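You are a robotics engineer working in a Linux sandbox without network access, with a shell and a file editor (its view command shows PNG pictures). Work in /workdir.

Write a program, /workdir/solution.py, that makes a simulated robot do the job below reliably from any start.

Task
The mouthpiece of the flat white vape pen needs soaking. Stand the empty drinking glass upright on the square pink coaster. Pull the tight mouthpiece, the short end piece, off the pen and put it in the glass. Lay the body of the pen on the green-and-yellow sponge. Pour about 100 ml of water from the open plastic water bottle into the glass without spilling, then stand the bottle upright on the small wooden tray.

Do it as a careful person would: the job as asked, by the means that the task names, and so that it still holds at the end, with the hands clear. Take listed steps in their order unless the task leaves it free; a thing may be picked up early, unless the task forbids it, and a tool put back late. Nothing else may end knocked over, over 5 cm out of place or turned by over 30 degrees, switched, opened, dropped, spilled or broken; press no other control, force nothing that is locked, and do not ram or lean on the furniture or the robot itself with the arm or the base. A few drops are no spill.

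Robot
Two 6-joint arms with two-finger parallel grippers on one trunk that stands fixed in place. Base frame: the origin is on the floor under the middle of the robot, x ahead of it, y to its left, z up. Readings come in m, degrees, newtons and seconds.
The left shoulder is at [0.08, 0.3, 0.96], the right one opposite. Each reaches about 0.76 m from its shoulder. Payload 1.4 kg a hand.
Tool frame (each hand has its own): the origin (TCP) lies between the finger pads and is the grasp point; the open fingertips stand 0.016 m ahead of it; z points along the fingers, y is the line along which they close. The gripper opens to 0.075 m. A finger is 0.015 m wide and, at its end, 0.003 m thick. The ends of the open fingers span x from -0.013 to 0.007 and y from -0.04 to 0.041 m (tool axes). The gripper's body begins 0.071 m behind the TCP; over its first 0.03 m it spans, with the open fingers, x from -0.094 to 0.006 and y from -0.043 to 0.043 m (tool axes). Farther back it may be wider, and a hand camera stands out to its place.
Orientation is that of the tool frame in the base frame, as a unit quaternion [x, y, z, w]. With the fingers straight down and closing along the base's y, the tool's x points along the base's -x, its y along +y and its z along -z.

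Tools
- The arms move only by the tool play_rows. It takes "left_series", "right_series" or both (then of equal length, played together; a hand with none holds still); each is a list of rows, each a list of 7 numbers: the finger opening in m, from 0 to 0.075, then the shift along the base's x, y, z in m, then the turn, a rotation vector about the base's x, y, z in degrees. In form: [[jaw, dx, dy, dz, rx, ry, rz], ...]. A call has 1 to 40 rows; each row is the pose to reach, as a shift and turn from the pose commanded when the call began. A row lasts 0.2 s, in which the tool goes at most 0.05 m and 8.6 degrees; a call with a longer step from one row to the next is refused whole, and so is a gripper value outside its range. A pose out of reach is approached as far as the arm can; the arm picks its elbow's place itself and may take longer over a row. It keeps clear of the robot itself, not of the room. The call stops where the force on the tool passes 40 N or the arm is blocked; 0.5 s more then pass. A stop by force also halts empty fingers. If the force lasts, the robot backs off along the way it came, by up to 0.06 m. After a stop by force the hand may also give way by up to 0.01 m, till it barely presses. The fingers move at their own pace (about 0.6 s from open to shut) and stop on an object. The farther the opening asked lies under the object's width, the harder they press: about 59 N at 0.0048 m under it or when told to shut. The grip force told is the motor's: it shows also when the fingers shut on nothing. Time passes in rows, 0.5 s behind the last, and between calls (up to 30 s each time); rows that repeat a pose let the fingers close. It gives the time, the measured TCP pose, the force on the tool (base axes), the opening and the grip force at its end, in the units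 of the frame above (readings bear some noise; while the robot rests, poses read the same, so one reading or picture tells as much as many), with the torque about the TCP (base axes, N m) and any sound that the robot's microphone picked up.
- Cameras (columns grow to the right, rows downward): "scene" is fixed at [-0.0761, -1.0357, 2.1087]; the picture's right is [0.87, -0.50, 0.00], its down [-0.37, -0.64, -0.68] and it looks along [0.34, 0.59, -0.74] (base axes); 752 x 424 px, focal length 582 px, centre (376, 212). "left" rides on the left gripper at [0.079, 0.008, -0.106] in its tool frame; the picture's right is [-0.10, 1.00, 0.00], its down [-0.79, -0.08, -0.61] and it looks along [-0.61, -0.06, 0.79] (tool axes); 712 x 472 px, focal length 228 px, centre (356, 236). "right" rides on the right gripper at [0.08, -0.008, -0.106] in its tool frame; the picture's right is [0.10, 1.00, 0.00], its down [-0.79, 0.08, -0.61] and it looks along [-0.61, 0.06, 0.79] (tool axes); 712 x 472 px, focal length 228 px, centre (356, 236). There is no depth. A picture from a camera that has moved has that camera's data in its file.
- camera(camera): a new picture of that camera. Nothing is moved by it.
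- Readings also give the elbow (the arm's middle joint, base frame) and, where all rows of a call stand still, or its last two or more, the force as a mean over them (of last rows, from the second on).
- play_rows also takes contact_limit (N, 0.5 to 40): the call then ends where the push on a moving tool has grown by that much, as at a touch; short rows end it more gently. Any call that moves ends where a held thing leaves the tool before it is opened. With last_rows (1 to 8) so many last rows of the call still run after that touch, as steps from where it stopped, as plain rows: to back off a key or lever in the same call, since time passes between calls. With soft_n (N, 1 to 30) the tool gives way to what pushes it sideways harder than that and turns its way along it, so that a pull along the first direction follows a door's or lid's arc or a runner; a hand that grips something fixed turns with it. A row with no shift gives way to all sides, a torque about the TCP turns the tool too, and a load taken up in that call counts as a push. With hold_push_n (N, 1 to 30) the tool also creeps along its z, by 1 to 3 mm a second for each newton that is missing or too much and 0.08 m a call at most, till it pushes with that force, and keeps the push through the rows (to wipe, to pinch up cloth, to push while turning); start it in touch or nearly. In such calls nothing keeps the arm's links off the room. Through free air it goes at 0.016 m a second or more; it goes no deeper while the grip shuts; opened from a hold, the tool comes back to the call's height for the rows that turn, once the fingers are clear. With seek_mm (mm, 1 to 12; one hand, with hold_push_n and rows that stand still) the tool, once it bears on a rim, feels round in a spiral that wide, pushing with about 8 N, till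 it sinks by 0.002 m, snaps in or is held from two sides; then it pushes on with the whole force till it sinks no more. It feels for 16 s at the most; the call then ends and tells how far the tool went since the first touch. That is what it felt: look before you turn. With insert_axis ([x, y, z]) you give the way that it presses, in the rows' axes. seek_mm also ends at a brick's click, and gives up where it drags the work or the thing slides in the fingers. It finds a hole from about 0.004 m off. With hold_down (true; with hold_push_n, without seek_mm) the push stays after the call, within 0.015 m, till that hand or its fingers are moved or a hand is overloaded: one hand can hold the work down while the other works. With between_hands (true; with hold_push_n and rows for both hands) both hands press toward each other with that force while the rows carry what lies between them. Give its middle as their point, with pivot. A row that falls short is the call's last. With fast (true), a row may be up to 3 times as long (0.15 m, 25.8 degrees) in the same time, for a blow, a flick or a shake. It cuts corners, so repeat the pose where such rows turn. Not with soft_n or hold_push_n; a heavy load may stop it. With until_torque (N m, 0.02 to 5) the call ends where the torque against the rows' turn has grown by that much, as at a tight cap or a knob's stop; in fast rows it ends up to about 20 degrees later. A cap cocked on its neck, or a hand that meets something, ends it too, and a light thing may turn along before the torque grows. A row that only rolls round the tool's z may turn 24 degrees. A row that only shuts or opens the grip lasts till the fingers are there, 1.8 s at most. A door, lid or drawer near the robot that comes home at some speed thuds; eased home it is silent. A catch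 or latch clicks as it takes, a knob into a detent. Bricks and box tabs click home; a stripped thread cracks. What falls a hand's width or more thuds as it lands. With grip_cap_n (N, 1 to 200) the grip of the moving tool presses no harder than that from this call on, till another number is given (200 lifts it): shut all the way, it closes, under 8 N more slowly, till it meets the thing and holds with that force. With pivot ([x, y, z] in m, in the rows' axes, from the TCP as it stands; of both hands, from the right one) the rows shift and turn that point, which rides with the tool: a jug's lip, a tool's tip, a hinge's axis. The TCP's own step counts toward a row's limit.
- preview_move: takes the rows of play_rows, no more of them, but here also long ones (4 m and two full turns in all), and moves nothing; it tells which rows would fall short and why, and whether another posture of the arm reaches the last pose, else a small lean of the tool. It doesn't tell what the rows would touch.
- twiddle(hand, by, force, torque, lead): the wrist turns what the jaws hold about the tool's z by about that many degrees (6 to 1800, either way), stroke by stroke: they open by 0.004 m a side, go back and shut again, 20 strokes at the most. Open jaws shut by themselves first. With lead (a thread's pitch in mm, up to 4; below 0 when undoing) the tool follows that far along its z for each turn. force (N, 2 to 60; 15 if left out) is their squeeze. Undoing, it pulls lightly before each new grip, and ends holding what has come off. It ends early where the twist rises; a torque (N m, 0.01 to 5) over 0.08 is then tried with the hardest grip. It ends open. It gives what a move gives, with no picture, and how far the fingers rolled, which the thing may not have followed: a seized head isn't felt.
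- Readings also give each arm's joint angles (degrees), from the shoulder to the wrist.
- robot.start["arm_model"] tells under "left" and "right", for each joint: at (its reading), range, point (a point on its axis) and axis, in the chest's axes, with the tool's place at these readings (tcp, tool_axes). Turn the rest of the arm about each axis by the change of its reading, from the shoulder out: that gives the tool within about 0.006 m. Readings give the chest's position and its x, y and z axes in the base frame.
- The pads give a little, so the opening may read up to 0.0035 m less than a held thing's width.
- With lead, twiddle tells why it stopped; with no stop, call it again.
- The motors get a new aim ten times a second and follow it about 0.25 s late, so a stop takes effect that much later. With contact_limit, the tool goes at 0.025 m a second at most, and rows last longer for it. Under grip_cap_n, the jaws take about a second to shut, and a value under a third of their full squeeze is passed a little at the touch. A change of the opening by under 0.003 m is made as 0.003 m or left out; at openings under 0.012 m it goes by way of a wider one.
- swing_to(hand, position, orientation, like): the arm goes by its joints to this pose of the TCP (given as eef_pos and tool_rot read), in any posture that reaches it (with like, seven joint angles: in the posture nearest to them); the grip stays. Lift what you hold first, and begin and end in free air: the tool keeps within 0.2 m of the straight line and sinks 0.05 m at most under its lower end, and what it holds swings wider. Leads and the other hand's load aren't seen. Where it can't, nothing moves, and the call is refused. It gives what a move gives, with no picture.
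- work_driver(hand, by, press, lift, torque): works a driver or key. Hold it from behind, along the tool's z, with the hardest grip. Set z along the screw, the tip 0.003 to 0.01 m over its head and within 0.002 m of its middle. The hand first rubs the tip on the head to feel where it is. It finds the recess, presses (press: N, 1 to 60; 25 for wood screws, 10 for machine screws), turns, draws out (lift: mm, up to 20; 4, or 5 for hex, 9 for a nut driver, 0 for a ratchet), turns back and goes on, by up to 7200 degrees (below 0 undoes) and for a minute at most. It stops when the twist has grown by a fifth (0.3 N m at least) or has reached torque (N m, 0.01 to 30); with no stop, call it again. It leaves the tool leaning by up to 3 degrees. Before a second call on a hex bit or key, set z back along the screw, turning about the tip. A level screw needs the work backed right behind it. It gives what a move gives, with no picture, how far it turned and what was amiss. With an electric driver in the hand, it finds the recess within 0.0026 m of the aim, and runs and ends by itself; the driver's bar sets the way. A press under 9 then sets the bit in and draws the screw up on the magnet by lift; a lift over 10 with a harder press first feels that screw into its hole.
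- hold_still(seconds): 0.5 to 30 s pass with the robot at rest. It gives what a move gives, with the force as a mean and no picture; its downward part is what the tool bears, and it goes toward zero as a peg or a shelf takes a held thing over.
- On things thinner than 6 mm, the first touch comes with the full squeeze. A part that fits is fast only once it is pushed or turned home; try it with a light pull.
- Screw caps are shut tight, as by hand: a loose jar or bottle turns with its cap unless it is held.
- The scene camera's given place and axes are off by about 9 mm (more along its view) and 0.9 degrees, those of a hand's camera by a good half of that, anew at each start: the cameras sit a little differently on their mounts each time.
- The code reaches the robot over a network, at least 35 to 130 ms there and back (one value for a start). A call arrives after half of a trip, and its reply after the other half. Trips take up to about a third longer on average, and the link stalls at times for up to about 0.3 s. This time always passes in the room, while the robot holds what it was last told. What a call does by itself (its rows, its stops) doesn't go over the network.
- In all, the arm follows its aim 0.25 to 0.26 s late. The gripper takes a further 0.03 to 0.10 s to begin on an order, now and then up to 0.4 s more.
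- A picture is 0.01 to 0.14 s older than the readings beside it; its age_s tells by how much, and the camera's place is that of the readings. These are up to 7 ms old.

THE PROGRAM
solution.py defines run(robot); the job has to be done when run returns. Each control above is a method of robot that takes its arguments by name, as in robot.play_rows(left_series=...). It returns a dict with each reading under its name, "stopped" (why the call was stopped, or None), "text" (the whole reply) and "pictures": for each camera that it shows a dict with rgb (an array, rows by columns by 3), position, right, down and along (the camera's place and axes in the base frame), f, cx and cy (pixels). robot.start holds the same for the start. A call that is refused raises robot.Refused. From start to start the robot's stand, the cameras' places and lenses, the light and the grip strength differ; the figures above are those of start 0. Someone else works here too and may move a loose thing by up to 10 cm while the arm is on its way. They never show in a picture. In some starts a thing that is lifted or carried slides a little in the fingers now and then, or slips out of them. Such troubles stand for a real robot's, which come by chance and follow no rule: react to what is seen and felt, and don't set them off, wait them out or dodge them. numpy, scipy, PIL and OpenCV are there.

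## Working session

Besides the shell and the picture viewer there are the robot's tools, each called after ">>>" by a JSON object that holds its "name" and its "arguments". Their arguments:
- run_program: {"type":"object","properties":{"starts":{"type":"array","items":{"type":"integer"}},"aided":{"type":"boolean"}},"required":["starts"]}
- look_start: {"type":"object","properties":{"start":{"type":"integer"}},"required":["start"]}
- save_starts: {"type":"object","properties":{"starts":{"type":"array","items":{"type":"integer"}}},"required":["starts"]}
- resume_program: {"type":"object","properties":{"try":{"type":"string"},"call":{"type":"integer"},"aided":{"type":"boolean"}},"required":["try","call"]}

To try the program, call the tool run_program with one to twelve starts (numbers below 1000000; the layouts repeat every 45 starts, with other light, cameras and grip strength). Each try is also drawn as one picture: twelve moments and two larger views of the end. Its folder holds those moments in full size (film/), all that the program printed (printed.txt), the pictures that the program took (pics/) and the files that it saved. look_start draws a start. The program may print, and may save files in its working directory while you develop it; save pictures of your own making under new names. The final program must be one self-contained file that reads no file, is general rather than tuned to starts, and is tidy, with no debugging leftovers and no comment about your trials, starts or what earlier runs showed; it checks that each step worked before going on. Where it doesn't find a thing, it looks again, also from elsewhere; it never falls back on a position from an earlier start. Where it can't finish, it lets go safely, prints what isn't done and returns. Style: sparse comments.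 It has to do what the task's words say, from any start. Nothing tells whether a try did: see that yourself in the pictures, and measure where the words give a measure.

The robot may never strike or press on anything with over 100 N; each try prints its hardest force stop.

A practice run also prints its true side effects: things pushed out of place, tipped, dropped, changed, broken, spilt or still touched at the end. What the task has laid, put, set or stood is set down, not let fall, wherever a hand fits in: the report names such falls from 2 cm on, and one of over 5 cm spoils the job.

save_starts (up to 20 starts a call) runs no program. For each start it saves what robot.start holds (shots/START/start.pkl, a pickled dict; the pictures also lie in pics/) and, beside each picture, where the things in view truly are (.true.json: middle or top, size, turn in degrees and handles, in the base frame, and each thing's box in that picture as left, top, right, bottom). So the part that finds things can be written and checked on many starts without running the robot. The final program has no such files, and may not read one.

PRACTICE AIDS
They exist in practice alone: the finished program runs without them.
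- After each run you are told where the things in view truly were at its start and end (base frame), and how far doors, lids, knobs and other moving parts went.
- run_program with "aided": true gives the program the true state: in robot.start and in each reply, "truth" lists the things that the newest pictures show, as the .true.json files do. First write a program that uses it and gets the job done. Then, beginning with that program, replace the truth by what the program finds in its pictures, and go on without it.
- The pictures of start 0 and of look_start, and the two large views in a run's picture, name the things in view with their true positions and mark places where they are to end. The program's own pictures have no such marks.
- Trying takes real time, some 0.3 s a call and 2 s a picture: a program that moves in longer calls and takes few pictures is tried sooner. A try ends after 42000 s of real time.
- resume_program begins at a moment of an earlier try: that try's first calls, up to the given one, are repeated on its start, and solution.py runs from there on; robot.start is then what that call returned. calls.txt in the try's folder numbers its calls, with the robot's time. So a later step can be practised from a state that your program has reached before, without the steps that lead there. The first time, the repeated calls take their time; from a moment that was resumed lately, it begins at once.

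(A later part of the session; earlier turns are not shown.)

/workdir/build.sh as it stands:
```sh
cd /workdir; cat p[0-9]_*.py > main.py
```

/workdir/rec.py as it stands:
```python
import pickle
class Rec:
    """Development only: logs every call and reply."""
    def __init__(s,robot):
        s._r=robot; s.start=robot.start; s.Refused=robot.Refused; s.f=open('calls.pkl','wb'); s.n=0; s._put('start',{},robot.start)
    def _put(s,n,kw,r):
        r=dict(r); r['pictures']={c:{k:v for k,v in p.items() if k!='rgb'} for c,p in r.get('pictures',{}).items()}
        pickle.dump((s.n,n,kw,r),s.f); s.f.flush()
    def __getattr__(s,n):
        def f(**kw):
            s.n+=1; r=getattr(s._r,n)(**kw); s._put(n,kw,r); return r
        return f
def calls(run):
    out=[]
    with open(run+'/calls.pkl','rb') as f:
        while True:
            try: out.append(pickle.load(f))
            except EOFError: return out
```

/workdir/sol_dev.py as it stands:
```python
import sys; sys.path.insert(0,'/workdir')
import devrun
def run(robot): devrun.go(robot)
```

```bash
cd /workdir && cat p4_find.py
```

```text
# ---------------------------------------------------------------- things

BODY, CAP = 0.083, 0.025  # lengths of the pen's body and of its mouthpiece
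PAD = 0.032  # height of the sponge


def coloured(hue, strength):
    def cue(view):
        off = np.angle(view.tint * np.exp(-1j * np.radians(hue)), deg=True)
        vivid = np.interp(np.abs(view.tint) / strength, [0, 1, 2.8, 4], [0, 1, 1, 0])
        return (vivid * np.exp(-(off / 28) ** 2) * (view.shade > -2.1)).astype(np.float32)
    return cue


def thin_lines(view):
    return np.tanh(cv2.morphologyEx(view.shade, cv2.MORPH_BLACKHAT, np.ones((5, 5), np.uint8)) / 0.25)


def pale(view):
    """Brightness, with all that is dark or coloured, and what borders on it, blanked out."""
    blank = cv2.dilate(np.uint8((np.abs(view.tint) > 0.2) | (view.shade < -1.6)), np.ones((3, 3), np.uint8))
    return np.where(blank, -9, view.shade)


def circle(radius, z=0, count=36):
    angles = np.linspace(0, 2 * np.pi, count, endpoint=False)
    return np.c_[radius * np.cos(angles), radius * np.sin(angles), np.full(count, z)]


def lattice(*axes):
    return np.stack(np.meshgrid(*axes, indexing='ij'), -1)


def rectangle(back, front, width, margin):
    """Pairs of points just inside and outside a rectangle's sides."""
    corners = np.array([(back, -width / 2, 0), (front, -width / 2, 0), (front, width / 2, 0), (back, width / 2, 0)])
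    pairs = []
    for a, b in zip(corners, np.roll(corners, -1, 0)):
        spots = a + np.linspace(0.15, 0.85, int(3 + 80 * np.linalg.norm(b - a)))[:, None] * (b - a)
        inward = np.cross(Z, unit(b - a))
        pairs.append(np.stack([spots + margin * inward, spots - margin * inward], 1))
    return np.concatenate(pairs)


def respond(step, contrast):
    """How well a step in a cue fits the contrast expected: it saturates, and far too strong a step is something else."""
    return np.tanh(step / contrast) * (step < 9 * contrast)


class Thing:
    """How a thing looks: pairs of points round a level face of it, with its cue stronger at the first of each pair."""
    guesses = 3

    def __init__(self, name, height, cue, pairs, period, least, bulk, contrast=1, free=(1, 1, 0, 0, 0, 1)):
        self.name, self.height, self.cue, self.pairs, self.free = name, height, cue, pairs, free
        self.period, self.least, self.bulk = period, least, np.reshape(bulk, (-1, 3))
        self.contrast = np.broadcast_to(contrast, len(pairs(1))).astype(np.float32)

    def moved(self, old, new):
        """How far two places of the thing are apart; a degree of turn counts as a millimetre."""
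        turned = wrap(heading(new[:3, 0]) - heading(old[:3, 0]), self.period) if self.period else 0
        return max(np.linalg.norm((new - old)[:2, 3]), 0.001 * abs(turned))

    def patterns(self, chart):
        """What a rough search looks for: a map, a pair of points on it, and the contrast between them."""
        return zip(itertools.repeat(chart), self.pairs(1.6), self.contrast)

    def search(self, views, centre, reach, step=0.002):
        """The likeliest poses on a level map round centre."""
        pad = int(np.linalg.norm(self.pairs(2), axis=2).max() / step) + 2
        size = 2 * np.round(np.array(reach) / step).astype(int) + 1
        xs, ys = (c + step * (np.arange(n + 2 * pad) - n // 2 - pad) for c, n in zip(centre, size))
        grid = lattice(xs, ys, centre[2] + self.height)[:, :, 0]
        total, weight = 0, 1e-6
        for view in views:
            pixels = view.project(grid)
            seen = sample(view.free, pixels) / np.square(grid - view.camera[:3, 3]).sum(2)
            total, weight = total + seen * sample(self.cue(view), pixels), weight + seen
        angles = np.arange(0, self.period or 1, 5)
        turns, scores = matrix(np.outer(np.radians(angles), Z)), np.zeros((len(angles), *size), np.float32)
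        for chart, pair, contrast in self.patterns(np.where(weight > 1e-3, total / weight, np.nan).astype(np.float32)):
            for score, R in zip(scores, turns):
                ends = [chart[a:a + size[0], b:b + size[1]] for a, b, _ in pad + np.round(pair @ R.T / step).astype(int)]
                score += np.nan_to_num(respond(ends[0] - ends[1], contrast))
        peaks = np.argwhere(scores == ndimage.maximum_filter(scores, 9, mode=('wrap', 'nearest', 'nearest')))
        peaks = peaks[np.argsort(-scores[tuple(peaks.T)])[:self.guesses]]
        return [pose([xs[i + pad], ys[j + pad], centre[2]], turn(Z, angles[k])) for k, i, j in peaks]

    def find(self, views, centre, reach, expected=None):
        """The best matching pose near centre, or None; the expected pose gets the benefit of the doubt."""
        place, quality = max((self.fit(views, start) for start in self.search(views, centre, reach)), key=lambda fit: fit[1])
        if expected is not None:
            near = self.fit(views, expected)
            place, quality = near if near[1] > 0.88 * quality else (place, quality)
        return place if quality > self.least else None

    def fit(self, views, start, free=None):
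        """Refine a pose by the free shifts and turns in its own axes; gives it and how well it matches."""
        points = (self.pairs(1) + self.height * Z).reshape(-1, 3)
        views = [view for view in views if sample(view.free, view.project(apply(start, points))).mean() > 0.3]
        if not views:
            return start, 0
        cues = [self.cue(view) for view in views]

        def measure(trials):
            moved = apply(start, points @ matrix(trials[:, 3:]).transpose(0, 2, 1) + trials[:, None, :3])
            total, weight = 0, 0
            for view, cue in zip(views, cues):
                pixels = view.project(moved)
                values, seen = sample(cue, pixels), sample(view.free, pixels)
                seen = seen[:, ::2] * seen[:, 1::2] / np.square(moved[0].mean(0) - view.camera[:3, 3]).sum()
                total, weight = total + seen * respond(values[:, ::2] - values[:, 1::2], self.contrast), weight + seen
            return (total / np.maximum(weight, 1e-6)).sum(1) / np.maximum((weight > 0).sum(1), 0.3 * len(points))

        best, quality = climb(measure, np.zeros(6), np.multiply(free or self.free, [0.002] * 3 + [0.035] * 3))
        return start @ pose(best[:3], matrix(best[3:])), quality


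def rim_pairs(scale):
    return np.concatenate([np.stack([circle(0.0385), circle(0.0385 + side * 0.003 * scale)], 1) for side in (1, -1)])


def ring_pairs(scale):
    return np.concatenate([np.stack([circle(0.0145, count=16), circle(0.0145 + out, up, 16)], 1)
                           for out, up in ((0.012, 0), (0, 0.012), (0, -0.012))])


def label_pairs(scale):
    """The neck ring and the label's green band, seen along x."""
    sides = [[(-0.004, side * 0.029, z), (-0.004, side * 0.033, z)] for side in (1, -1) for z in np.linspace(0.062, 0.071, 8)]
    hem = [[0.031 * level(angle) + z * Z for z in (0.061, 0.057)] for angle in np.linspace(130, 230, 20)]
    return np.concatenate([ring_pairs(scale) + 0.195 * Z, sides, hem])


class Pen(Thing):
    """White on white, so its faint outline is backed by the dark charging port at its rear and by the mouthpiece's seam."""
    guesses = 12

    def __init__(self, name, front):
        port = [[(-BODY, y + aside, up - 0.003), (-BODY, y, -0.003)] for y in np.linspace(-0.003, 0.003, 5)
                for aside, up in ((0, 0.0035), (0, -0.0035), (np.copysign(0.008, y) - y, 0))]
        self.front = front
        super().__init__(name, 0.009, lambda view: view.shade, lambda scale: np.concatenate([self.outline(0.002 * scale), port]),
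                         360, 0.4, slab(BODY, 0.022, 0.012) - BODY / 2 * X, [0.08] * len(self.outline(0)) + [0.3] * len(port))

    def outline(self, margin):
        return rectangle(-BODY, self.front, 0.021, margin)

    def patterns(self, chart):
        lines = -cv2.morphologyEx(np.nan_to_num(chart), cv2.MORPH_BLACKHAT, np.ones((5, 5), np.uint8))
        seam = [[(x, y, 0), (0, y, 0)] for x in (-0.005, 0.005) for y in np.linspace(-0.008, 0.008, 7 if self.front else 0)]
        edges = list(np.stack([self.outline(0.004)[:, 0], self.outline(0.0015)[:, 1]], 1)) + seam
        return [(chart, pair, 0.08) for pair in self.outline(0.003)] + [(lines, np.array(pair), 0.04) for pair in edges]

    def fit(self, views, start, free=None):
        place, quality = super().fit(views, start, free)
        top = apply(place, lattice(np.arange(-8, 9), np.arange(-7, 8, 2), 11.5)[:, :, 0] / 1000)
        steep = [view for view in views if unit((view.camera - place)[:3, 3])[2] > 0.7]
        profiles = [sample(view.shade, view.project(top)).mean(1) for view in steep if sample(view.free, view.project(top)).all()]
        if self.front and profiles:
            grooves = [(np.minimum(profile[:-8], profile[8:]) - profile[4:-4]).max() for profile in profiles]
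            quality *= 0.6 + 0.4 * np.tanh(max(np.percentile(grooves, 70), 0) / 0.08)
        return place, quality


def slab(length, width, height):
    return lattice(np.linspace(-length / 2, length / 2, 12), np.linspace(-width / 2, width / 2, 9), height)


def bottle_radius(height):
    return np.interp(height, [0.125, 0.185, 0.195, 0.21], [0.032, 0.014, 0.016, 0.012])


def glass_radius(height):
    return np.interp(height, [0, 0.092], [0.033, 0.04])


COASTER = Thing('coaster', 0.002, coloured(20, 0.14), lambda s: rectangle(-0.045, 0.045, 0.09, 0.004), 90, 0.2, slab(0.1, 0.1, 0))
SPONGE = Thing('sponge', 0.029, coloured(213, 0.3), lambda s: rectangle(-0.045, 0.045, 0.06, 0.006), 180, 0.3, slab(0.09, 0.06, PAD))
TRAY = Thing('tray', 0.009, coloured(-52, 0.4), lambda s: rectangle(-0.06, 0.06, 0.08, 0.002 * s), 180, 0.3, slab(0.12, 0.08, 0.012))
GLASS = Thing('glass', 0.091, thin_lines, rim_pairs, 0, 0.2, [circle(glass_radius(h), h, 60) for h in np.linspace(0, 0.092, 24)],
              free=(1, 1, 1, 0, 0, 0))
BOTTLE = Thing('bottle', 0.195, coloured(-72, 0.7), ring_pairs, 0, 0.1, [circle(bottle_radius(h), h, 20) for h in np.linspace(0, 0.213, 18)],
               free=(1, 1, 0, 0, 0, 0))
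LABEL = Thing('label', 0, lambda view: BOTTLE.cue(view) + coloured(-141, 0.6)(view), label_pairs, 0, 0.2, [], free=(1, 1, 1, 0, 0, 0))
PEN, PEN_BODY = Pen('pen', CAP), Pen('body of the pen', 0)
MOUTHPIECE = Thing('mouthpiece', 0.009, pale, lambda s: rectangle(-CAP / 2, CAP / 2, 0.021, 0.002 * s), 180, 0.72, [], 0.08)
THINGS = (COASTER, SPONGE, TRAY, GLASS, BOTTLE, PEN)


def seen_along(view, place):
    """A round thing's place, turned so that its x points away from the camera."""
    return pose(place[:3, 3], turn(Z, heading(place[:3, 3] - view.camera[:3, 3])))


def by_label(view, place):
    """The bottle's place with its distance settled by the label, which the thin neck ring leaves open."""
    ray = unit(apply(place, BOTTLE.height * Z) - view.camera[:3, 3])
    fits = [(*LABEL.fit([view], shifted(seen_along(view, place), step * ray)), step) for step in (0, 0.012, -0.012)]
    closer, quality, _ = max(fits, key=lambda fit: fit[1] - 4 * abs(fit[2]))
    return closer if quality > 0.25 else place


class Mark:
    """A pattern on a held thing as the hand's camera saw it at the grip; it shows how the thing has slid since."""

    def __init__(self, cue, spots, view, hold):
        self.cue, self.hold, self.slide = cue, hold, np.zeros(3)
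        self.spots = spots[sample(view.free, view.project(apply(view.tool @ hold, spots))) > 0]
        self.pattern = self.read(view, self.image(view, 1), self.slide[None])[0]

    def image(self, view, blur):
        return cv2.GaussianBlur((self.cue(view) * view.free).astype(np.float32), (0, 0), blur)

    def read(self, view, image, slides):
        values = sample(image, view.project(apply(view.tool @ self.hold, self.spots + slides[:, None])))
        return unit(values - values.mean(1, keepdims=True) + 1e-9)

    def find(self, view):
        """The thing's pose in the tool's axes, how far it has slid, and how well the pattern matches there."""
        grid = lattice(np.arange(-0.024, 0.017, 0.004), 0, np.arange(-0.051, 0.016, 0.003)).reshape(-1, 3)
        rough, image = grid[(self.read(view, self.image(view, 2.5), grid) @ self.pattern).argmax()], self.image(view, 1)
        near, far = (climb(lambda slides: self.read(view, image, slides) @ self.pattern, start, [step, 0, step])
                     for start, step in ((self.slide, 0.0005), (rough, 0.002)))
        self.slide, quality = far if far[1] > near[1] + 0.08 else near
        return self.hold @ pose(self.slide), np.linalg.norm(self.slide), quality


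FOOT_MARK = thin_lines, np.vstack([circle(radius, 0.012, 60) for radius in np.arange(0.025, 0.037, 0.001)])
LABEL_MARK = (lambda view: np.tanh(-3 * (view.tint.real + view.tint.imag)),
              np.array([0.031 * level(angle) + z * Z for angle in range(130, 231, 4) for z in np.arange(0.052, 0.114, 0.0015)]))


def table_height(points):
    """The lowest crowded layer among the points in front of the robot."""
    heights = points[points[:, 0] < 0.95, 2]
    levels = np.arange(0.6, 0.9, 0.001)
    crowd = (np.abs(heights - levels[:, None]) < 0.005).sum(1)
    return np.median(heights[np.abs(heights - levels[np.argmax(crowd > 0.6 * crowd.max())]) < 0.008])


def dark_clutter(views, table):
    """Places over the table that look black from all sides and don't float."""
    grid = lattice(np.arange(0.25, 0.85, 0.008), np.arange(-0.6, 0.6, 0.008), table + np.arange(0.006, 0.12, 0.008))
    seen = dark = 0
    for view in views:
        pixels = view.project(grid)
        free = sample(view.free, pixels).astype(int)
        seen, dark = seen + free, dark + free * (sample(view.shade, pixels) < -1.1)
    black = (seen >= 4) & (dark >= 0.9 * seen)
    black[:np.argmax((dark < 0.5 * seen)[:, :, 0].mean(1) > 0.5) + 1] = False
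    return grid[black & (np.cumsum(~black, 2) < 7)]


def water_level(view, dry, foot):
    """Height of the water over the glass's foot: up to where the far wall has changed its colour since the dry picture."""
    change = view.tint - dry.tint
    change = np.hypot(*(cv2.GaussianBlur(part.astype(np.float32), (0, 0), 0.7) for part in (change.real, change.imag)))
    heights = np.arange(0.004, 0.075, 0.0005)
    arc = np.array([level(heading(foot - view.camera[:3, 3]) + angle) for angle in range(-60, 61, 5)])
    wall = foot + (glass_radius(heights) - 0.002)[:, None, None] * arc + heights[:, None, None] * Z
    profile = np.median(sample(change, view.project(wall)), 1)
    return heights[np.cumsum(np.minimum(profile, 0.06) - 0.022 - np.median(profile[-30:])).argmax()]


def holds_mouthpiece(view, foot):
    """Whether something white lies on the glass's floor, over the pink of the coaster."""
    pixels = view.project(foot + np.array([circle(radius, 0.021) for radius in np.linspace(0.004, 0.027, 9)]))
    pink = sample((view.tint * np.exp(-1j * np.radians(20))).real.astype(np.float32), pixels)
    shade, seen = sample(view.shade, pixels), sample(view.free, pixels) > 0
    white = (pink < 0.4 * np.percentile(pink[seen], 75)) & (shade > np.percentile(shade[seen], 25) + 0.2)
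    return white[seen].mean()


def lies_on_sponge(view, body, sponge):
    """Whether the pen's body hides the sponge's green where it should lie."""
    green = SPONGE.cue(view)
    covered = sample(green, view.project(apply(body, slab(0.05, 0.012, 0.012)[:, :, 0] - BODY / 2 * X)))
    around = sample(green, view.project(apply(sponge, slab(0.08, 0.05, PAD)[:, :, 0])))
    return covered.mean() / np.percentile(around, 80)
```

```bash
cd /workdir && cat p5_cell.py; cat devrun.py; cat rep.py
```

```text
# ---------------------------------------------------------------- moving among the things

# Poses for the survey, left hand then right: x, y, z, yaw, pitch, roll. Both hands visit the two in the middle.
SURVEY = [((0.36, 0.30, 1.02, 0, 15, 0), (0.36, -0.30, 1.02, 0, 15, 0)),
          ((0.48, 0.42, 1.02, 15, 30, 35), (0.48, 0.00, 1.04, 0, 40, 0)),
          ((0.32, 0.38, 1.06, -15, 25, -30), (0.38, 0.00, 1.02, 0, 20, 0)),
          ((0.40, 0.30, 0.96, -15, 8, 0), (0.44, -0.14, 1.02, 20, 25, 25)),
          ((0.52, 0.28, 1.06, -15, 50, 0), (0.52, -0.28, 1.06, 15, 50, 0)),
          ((0.48, 0.00, 1.04, 0, 40, 0), (0.48, -0.42, 1.02, -15, 30, -35)),
          ((0.38, 0.00, 1.02, 0, 20, 0), (0.32, -0.38, 1.06, 15, 25, 30)),
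          ((0.28, 0.16, 1.02, -20, 8, 20), (0.28, -0.16, 1.02, 20, 8, -20)),
          ((0.42, 0.24, 1.00, -35, 22, 0), (0.42, -0.28, 1.02, 35, 22, 0))]
ASTRAY = 0.03


def hand_balls(opening):
    """Balls (x, y, z, radius in tool axes) that cover the hand and its camera."""
    edges = [[(2, 1, 13, 4), (1, 3, -12, 5), (-4, 11, -46, 11)], [(-5, 1, 13, 4), (-24, 3, -13, 5), (-55, 8, -41, 9), (-85, 10, -54, 11)]]
    finger = [ball for edge in edges for a, b in zip(edge, edge[1:]) for ball in np.linspace(a, b, 4)]
    balls = [(x, side * (500 * opening + y), z, r) for x, y, z, r in finger for side in (1, -1)]
    balls += [(x, y, -80, 19) for x in (-78, -45, -10) for y in (-32, 0, 32)]
    balls += [(-45, 0, z, 40) for z in (-120, -160, -200)] + [(80, 0, -106, 22), (40, 0, -130, 20)]
    return np.array(balls) / 1000


def backed(T, distance):
    return shifted(T, -distance * T[:3, 2])


class Load:
    """What a hand holds: its pose in the tool's axes, balls that cover it, and a pose in which it could be set down."""

    def __init__(self, thing, hold, balls, width, refuge):
        self.thing, self.hold, self.balls, self.width, self.refuge = thing, hold, balls, width, refuge
        self.mark, self.play, self.slipped = None, 0, False


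def cover(arm, opening):
    if not arm.load:
        return hand_balls(opening)
    return np.vstack([hand_balls(opening), np.c_[apply(arm.load.hold, arm.load.balls[:, :3]), arm.load.balls[:, 3]]])


class Cell:
    """Knows where the things are, and takes the hands to them."""

    def __init__(self, robot):
        self.rig = Rig(robot)
        self.left, self.right = self.rig.arms
        self.where, self.table, self.clutter = {}, None, None

    def other(self, arm):
        return self.right if arm is self.left else self.left

    def survey(self):
        """Calibrate the arms on pictures from many sides, and find the things in them."""
        views = [self.rig.look(arm) for arm in self.rig.arms]
        for pair in SURVEY:
            self.rig.move({arm: pose(p[:3], facing(*p[3:])) for arm, p in zip(self.rig.arms, pair)})
            views += [self.rig.look(arm) for arm in self.rig.arms]
        points, error = calibrate(self.rig.arms, views)
        if len(points) < 60 or error > 0.6:
            raise Retry('the pictures do not agree with each other')
        self.table = table_height(points)
        self.clutter = dark_clutter(views, self.table)
        for thing in THINGS:
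            place = thing.find(views, [0.58, 0, self.table], [0.25, 0.55])
            if place is not None:
                self.where[thing] = place
                if thing.height > 0.02:
                    self.clutter = self.clutter[np.linalg.norm(self.clutter - place[:3, 3], axis=1) > 0.07]

    def obstacles(self, arm, skip):
        other = self.other(arm)
        balls = cover(other, other.opening)
        forearm = np.linspace(*other.actual(other.q)[1][[2, 4]], 10)
        centres, radii = np.vstack([apply(other.pose, balls[:, :3]), forearm]), np.r_[balls[:, 3], [0.05] * len(forearm)]
        shell = (centres[:, None] + radii[:, None, None] * np.vstack([np.eye(3), -np.eye(3)])).reshape(-1, 3)
        return cKDTree(np.vstack([self.clutter] + [shell] * (other not in skip)
                                 + [apply(T, thing.bulk) for thing, T in self.where.items() if thing not in skip]))

    def room(self, tree, balls, poses):
        """For each pose, how far the balls stay from all else; what rides at the fingers may come down to the table."""
        centres = np.array([apply(T, balls[:, :3]) for T in poses])
        above = np.where((balls[:, 2] < -0.06) & (np.abs(balls[:, 0]) > 0.005), centres[..., 2] - self.table, 1)
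        return (np.minimum(tree.query(centres, distance_upper_bound=0.1)[0], above) - balls[:, 3]).min(1)

    def choose(self, arm, options, opening, skip=(), wanted=0.02):
        """The first of the options (lists of poses) that leaves the hand and the joints room, or else the roomiest."""
        tree, balls = self.obstacles(arm, skip), cover(arm, opening)
        best, chosen = 0, None
        for option in options:
            merit = min(1, (self.room(tree, balls, option).min() + 0.004) / wanted)
            if merit > best:
                merit = min(merit, arm.slack(option, arm.home) / 8)
            if merit > best:
                best, chosen = merit + 0.03, option
            if best >= 1:
                break
        if chosen is None:
            raise Failed(f'the {arm.name} hand has no room or reach')
        return chosen

    def travel(self, arm, goal, skip=(), speed=0.12):
        """Go to a pose by the shortest way that keeps clear; a load is carried low if it can be."""
        tree, balls = self.obstacles(arm, skip), cover(arm, max(arm.opening, arm.jaw))
        start, ahead = arm.pose, level(arm.bearing(goal[:3, 3]))
        ends = self.room(tree, balls, [start, goal]) - 0.003
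        detours = [up * Z - back * ahead + aside * np.cross(Z, ahead) for up in (0, 0.03, 0.06, 0.1, 0.15, 0.2)
                   for back in (0, 0.06, 0.12) for aside in (0, 0.03, -0.03, 0.06, -0.06)]
        routes = [route for d in sorted(detours, key=lambda d: np.linalg.norm(d) + bool(arm.load) * d[2])
                  for route in ([shifted(blend(start, goal, 0.5), d)], [shifted(start, d), shifted(goal, d)])]
        best, chosen = -np.inf, None
        for route in routes:
            stops = [start, *route, goal]
            poses = [blend(A, B, share) for A, B in zip(stops, stops[1:]) for share in np.linspace(0, 1, 12)]
            wanted = np.min([[0.25 * speed] * len(poses)] + [[end + 0.25 * gap(T, E)[0] for T in poses]
                                                     for end, E in zip(ends, (start, goal))], 0)
            merit = (self.room(tree, balls, poses) - wanted).min()
            if merit > best + 0.002 and arm.slack(poses[3::4], arm.q) > 0:
                best, chosen = merit, route
            if best >= -0.002:
                break
        if best < -0.028:
            raise Failed(f'the {arm.name} hand finds no free way')
        if arm.load and arm.load.mark:
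            self.carry(arm, chosen + [goal])
        else:
            self.go(arm, chosen + [goal], speed=speed)

    def carry(self, arm, route):
        """Move a load in short stages, making up for its slides after each."""
        stops = [T @ arm.load.hold for T in [arm.pose] + route]
        for start, goal in zip(stops, stops[1:]):
            stages = 1 + int(max(np.divide(gap(start, goal), (0.04, 16))))
            for stage in range(1, stages + 1):
                self.go(arm, blend(start, goal, stage / stages) @ inv(arm.load.hold), speed=0.06)
                self.follow(arm)

    def follow(self, arm):
        """See how the load now sits in the fingers; one that has slid far has to be taken anew."""
        load = arm.load
        hold, slide, quality = load.mark.find(self.look(arm))
        if quality > 0.55:
            load.hold = hold
        if not load.slipped and (quality <= 0.55 or slide > load.play):
            load.slipped = True
            raise Retry(f'the {load.thing.name} has slipped in the fingers')

    def lift(self, arm, mark, play, height, weight):
        """Lift a load, noting first how it looks in the hand."""
        arm.load.mark, arm.load.play = Mark(*mark, self.look(arm), arm.load.hold), play
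        self.go(arm, [arm.pose, shifted(arm.pose, height * Z)], speed=0.05, pushes={arm: weight * Z})
        self.follow(arm)

    def go(self, arm, route, exact=False, **options):
        """Move through free air; a stop or a lost load calls for a new attempt."""
        stop = self.rig.settle(arm, route, **options) if exact else self.rig.move({arm: route}, **options)
        if stop or self.lost(arm):
            raise Retry(f'the {arm.name} arm was stopped: {stop or "its load is gone"}')

    def look(self, arm):
        """A picture; where it is bright, there is no black clutter near by."""
        view = self.rig.look(arm)
        if not arm.load:
            bright = cv2.erode(np.uint8(view.shade > -0.9) & view.free, np.ones((7, 7), np.uint8))
            columns, rows = np.clip(view.project(self.clutter), 0, np.array(bright.shape[::-1]) - 1).astype(int).T
            far = np.linalg.norm(self.clutter - view.camera[:3, 3], axis=1) > 0.25
            self.clutter = self.clutter[far | (bright[rows, columns] == 0)]
        return view

    def glance(self, arm, thing):
        """Look at a thing, and note its place unless it is far from the last one; gives how far it is from that."""
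        old, view = self.where[thing], self.look(arm)
        place = thing.find([view], old[:3, 3], [0.12, 0.12], old)
        if place is None:
            return np.inf
        if thing is BOTTLE:
            place = by_label(view, place)
        if thing.moved(old, place) < ASTRAY:
            self.where[thing] = place
        return thing.moved(old, place)

    def stays(self, arm, thing):
        """Whether a thing is still where it was; if not, its new place is noted."""
        known = self.where[thing]
        if self.glance(arm, thing) >= ASTRAY:
            self.search(arm, thing)
        if thing.moved(known, self.where[thing]) < 0.013:
            self.where[thing] = known
        return self.where[thing] is known

    def face(self, arm, spot, distances, pitches, swings, wanted):
        """Take the hand to where its camera looks down on a spot."""
        aims = ([backed(pose(spot + 0.002 * (pitch - 20) * Z, facing(arm.bearing(spot) + swing, pitch)), far)]
                for far in distances for pitch in pitches for swing in swings)
        self.travel(arm, self.choose(arm, aims, arm.opening, wanted=wanted)[0])

    def search(self, arm, thing):
        """Look for a thing from several sides: round its last place first, then all over this arm's part of the table."""
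        if arm.load and not self.other(arm).load:
            self.search(self.other(arm), thing)
            return self.park(self.other(arm))
        spots = [self.where[thing][:3, 3]] if thing in self.where else []
        spots += [np.array([0.55, arm.side * y, self.table]) for y in (0.25, 0.05, 0.42)]
        for spot in spots:
            views = []
            for swing, rise in ((-30, 0), (30, 0), (0, 0.04)):
                self.face(arm, spot + 0.6 * thing.height * Z, rise + np.array([0.16, 0.2, 0.25, 0.32]), (20, 30, 40, 50),
                          (swing, swing / 2), 0.07)
                views.append(self.look(arm))
            place = thing.find(views, spot, [0.18, 0.18])
            if place is not None:
                self.where[thing] = place
                return None
        raise Failed(f'the {thing.name} is not to be seen')

    def approach(self, arm, thing, plan, skip=(), speed=0.12):
        """Go through the planned poses, looking at each; start anew if the thing has moved. Gives the last pose."""
        for attempt in range(6):
            if thing not in self.where:
                self.search(arm, thing)
            try:
                *stations, last = plan()
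            except Failed:
                if attempt > 1:
                    raise
                self.search(arm, thing)
                continue
            planned = self.where[thing][:3, 3]
            for number, station in enumerate(stations):
                station = shifted(station, self.where[thing][:3, 3] - planned)
                if number:
                    self.go(arm, station, speed=0.08)
                else:
                    self.travel(arm, station, skip, speed)
                shift = self.glance(arm, thing)
                if shift >= ASTRAY:
                    self.search(arm, thing)
                if shift > 0.014:
                    break
            else:
                return shifted(last, self.where[thing][:3, 3] - planned)
        raise Failed(f'the {thing.name} does not stay in sight')

    def lower(self, arm, goal):
        """Go down to about a pose, until something bears the hand or its load."""
        self.go(arm, shifted(goal, 0.008 * Z), exact=True, speed=0.06)
        for depth in (0.002, 0.006, 0.01, 0.014):
            self.go(arm, shifted(goal, -depth * Z), speed=0.02)
            if arm.pose[2, 3] > goal[2, 3] - depth + 0.0035:
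                break

    def take(self, arm, load, force=200):
        """Shut the fingers, and check by their opening that they hold the thing."""
        jaw = arm.jaw
        self.rig.grip(arm, 0, force)
        if not 0.6 * load.width < arm.opening < load.width + 0.005:
            self.rig.grip(arm, jaw)
            self.rig.move({arm: backed(arm.pose, 0.08)}, speed=0.06)
            raise Retry(f'the fingers missed the {load.thing.name}')
        arm.load = load
        self.where.pop(load.thing, None)

    def lost(self, arm):
        return arm.load is not None and arm.opening < 0.5 * arm.load.width

    def release(self, arm, jaw, height):
        """Let go of a load that now rests at this height."""
        if arm.push.any():
            self.rig.move({arm: arm.pose}, pushes={arm: np.zeros(3)})
        place = arm.pose @ arm.load.hold
        self.where[arm.load.thing] = pose(np.r_[place[:2, 3], height], turn(Z, heading(place[:3, 0])))
        self.rig.grip(arm, jaw)
        arm.load = None

    def put_back(self, arm):
        """Set a load down: where it is, if it has slipped and has room there, or else where it came from."""
        load = arm.load
        now = arm.pose @ load.hold
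        place = pose(np.r_[now[:2, 3], self.table], matrix(np.cross(now[:3, 2], Z) / np.sinc(lean(now) / 180)) @ now[:3, :3])
        room = self.room(self.obstacles(arm, [COASTER]), cover(arm, arm.opening), [place @ inv(load.hold)])[0]
        if not load.slipped or (room < 0 and now[2, 3] > self.table + 0.016):
            place = load.refuge
            self.travel(arm, shifted(place @ inv(load.hold), 0.025 * Z), speed=0.06)
        self.lower(arm, place @ inv(load.hold))
        self.release(arm, min(load.width + 0.025, OPEN), place[2, 3])
        self.retreat(arm)

    def retreat(self, arm):
        self.go(arm, [shifted(backed(arm.pose, 0.03), 0.025 * Z), shifted(backed(arm.pose, 0.11), 0.015 * Z)], speed=0.05)

    def park(self, arm):
        self.travel(arm, pose([0.33, 0.26 * arm.side, self.table + 0.27], facing(0, 18)))
"""Development only: runs main.run with logging."""
import resource,sys,time,traceback,pickle,numpy as np
import main as m
from rec import Rec
np.set_printoptions(precision=1,suppress=True,linewidth=200)
def fmt(T): return '(%.0f %.0f %.0f h%.0f)'%(*(1000*T[:3,3]),m.heading(T[:3,0]))
def go(robot,body=None):
    R=Rec(robot); f=open('log.txt','w'); VIEWS=[]; S={}
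    def log(*a): print(f'[{R.n}]',*a,file=f,flush=True)
    m.log=log
    def wrap(cls,name,after):
        old=getattr(cls,name)
        def new(self,*a,**k):
            r=old(self,*a,**k); after(self,r,*a,**k); return r
        setattr(cls,name,new)
    Q=[]
    def dump():
        j=S["job"]; loads=[a.load for a in j.rig.arms]
        for a in j.rig.arms: a.load=None
        pickle.dump((j.rig.arms,VIEWS,{t.name:T for t,T in j.where.items()},{k:v for k,v in j.__dict__.items() if isinstance(v,(float,np.ndarray))}),open('views.pkl','wb'))
        for a,l in zip(j.rig.arms,loads): a.load=l
    wrap(m.Thing,'fit',lambda s,r,*a,**k:Q.append(round(float(r[1]),2)))
    def found(s,r,views,*a,**k): log('find',s.name,len(views),None if r is None else fmt(r),sorted(Q)[::-1][:4]); Q.clear()
    wrap(m.Thing,'find',found)
    def looked(s,v,arm):
        v.n=R.n; w=object.__new__(m.View); w.__dict__.update({k:x for k,x in v.__dict__.items() if k not in('rgb','shade','tint','free')}); VIEWS.append(w); v.twin=w
        if hasattr(S['job'],'clutter') and S['job'].clutter is not None and R.n%10<2: dump()
    wrap(m.Rig,'look',looked)
    LAG=[]
    def moved(s,r,routes,**k):
        if S['job'].table is None: return
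        for arm,g in routes.items():
            n=len(g) if isinstance(g,list) else 1; g=g[-1] if isinstance(g,list) else g
            log('move',arm.name[0],n,(1000*arm.pose[:3,3]).round(),'off',1000*(arm.pose-g)[:3,3],'%.1f'%m.gap(arm.pose,g)[1],'F',arm.force.round(),'o%.1f'%(1000*arm.opening),(r or '')[:150])
    wrap(m.Rig,'move',moved)
    wrap(m.Rig,'grip',lambda s,r,arm,*a,**k:log('grip',arm.name[0],a,'o%.1f'%(1000*arm.opening),(1000*arm.pose[:3,3]).round(),'F',arm.force.round()))
    wrap(m.Cell,'__init__',lambda s,r,*a:S.update(job=s))
    wrap(m.Cell,'glance',lambda s,r,arm,t:log('glance',t.name,'%.0f'%(1000*r),(1000*s.where[t][:3,3]).round()))
    def marked(s,r,view): log('slide %.0f q%.2f'%(1000*r[1],r[2]),1000*s.slide[[0,2]],0)
    wrap(m.Mark,'find',marked)
    for name in('water_level','holds_mouthpiece','lies_on_sponge'):
        def w(old,name):
            def new(*a): r=old(*a); log(name,round(float(r),4)); return r
            return new
        setattr(m,name,w(getattr(m,name),name))
    oc=m.calibrate
    def cal(arms,views):
        r=oc(arms,views)
        for v in views: v.twin.camera,v.twin.tool=v.camera,v.tool
        log('cal',len(r[0]),round(r[1],2),[np.degrees(a.offset) for a in arms]); return r
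    m.calibrate=cal
    try: (body or m.run)(R)
    except Exception: log(traceback.format_exc()); print(traceback.format_exc()[-200:])
    dump(); log('memory',resource.getrusage(resource.RUSAGE_SELF).ru_maxrss//1024)
"""short report of dev runs"""
import sys,re,glob
for run in sorted(glob.glob(f'runs/{sys.argv[1]}_*')):
    L=open(run+'/log.txt').read(); g=lambda p:re.findall(p,L); S=g(r'\[(\d+)\] slide (\d+) q(\S+)')
    print(run[5:],'cal',g(r'cal (\d+ \S+)'),'big glances',[x for x in g(r'\[(\d+)\] glance (.*?) (\d+|inf) ') if float(x[2])>9],
      'REC',[(a,b[-95:-45] if len(b)>95 else b) for a,b in g(r'\[(\d+)\] RECOVER (.*)')],'slides',[(a,int(b),q) for k,(a,b,q) in enumerate(S) if abs(int(b)-int(S[k-1][1] if k else 0))>2 or float(q)<.7],'minq',min([q for a,b,q in S] or [0]),'pull',g(r'pull (\d+)'),'white',g(r'holds_mouthpiece (\S+)'),'sponge',g(r'lies_on_sponge (\S+)'),
      'rim',g(r'rim (\S+) (\[.*\])')[:1],min(g(r'rim (\S+) ') or [0]),'lev',[round(1000*float(x)) for x in g(r'water_level (\S+)') if float(x)>.0045],'tilt',g(r'tilt (\S+)')[-1:],open(run+'/printed.txt').read()[-150:].strip())
```

```bash
cd /workdir && cat solution.py; sed -i 's/0.021, 0.002 \* s), 180, 0.72, \[\], 0.08)/0.021, 0.002 * s), 180, 0.77, [], 0.08)/' p4_find.py && grep -n "^MOUTHPIECE" p4_find.py && sh build.sh && cp solution.py sol_drop.py && cp sol_dev.py solution.py; ls runs | tail -5
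```

```text
import sys; sys.path.insert(0,'/workdir')
import devrun, main as m, numpy as np
old=m.Job.pull_mouthpiece
def hack(self):
    old(self)
    self.travel(self.left, m.shifted(self.left.load.refuge @ m.inv(self.left.load.hold), 0.035 * m.Z))
    p=self.where[m.SPONGE][:3,3]+[0.04,-0.14,0.07]
    self.travel(self.right,m.pose(p,m.facing(10,45,50)))
    self.rig.grip(self.right,0.04); self.rig.grip(self.right,0)
    self.go(self.right,m.backed(self.right.pose,0.02))
m.Job.pull_mouthpiece=hack
m.Job.water_in_glass=m.Job.bottle_on_tray=lambda self:None
def run(robot): devrun.go(robot)
189:MOUTHPIECE = Thing('mouthpiece', 0.009, pale, lambda s: rectangle(-CAP / 2, CAP / 2, 0.021, 0.002 * s), 180, 0.77, [], 0.08)
020_start19
020_start8
020_start9
021_start10
021_start19
```

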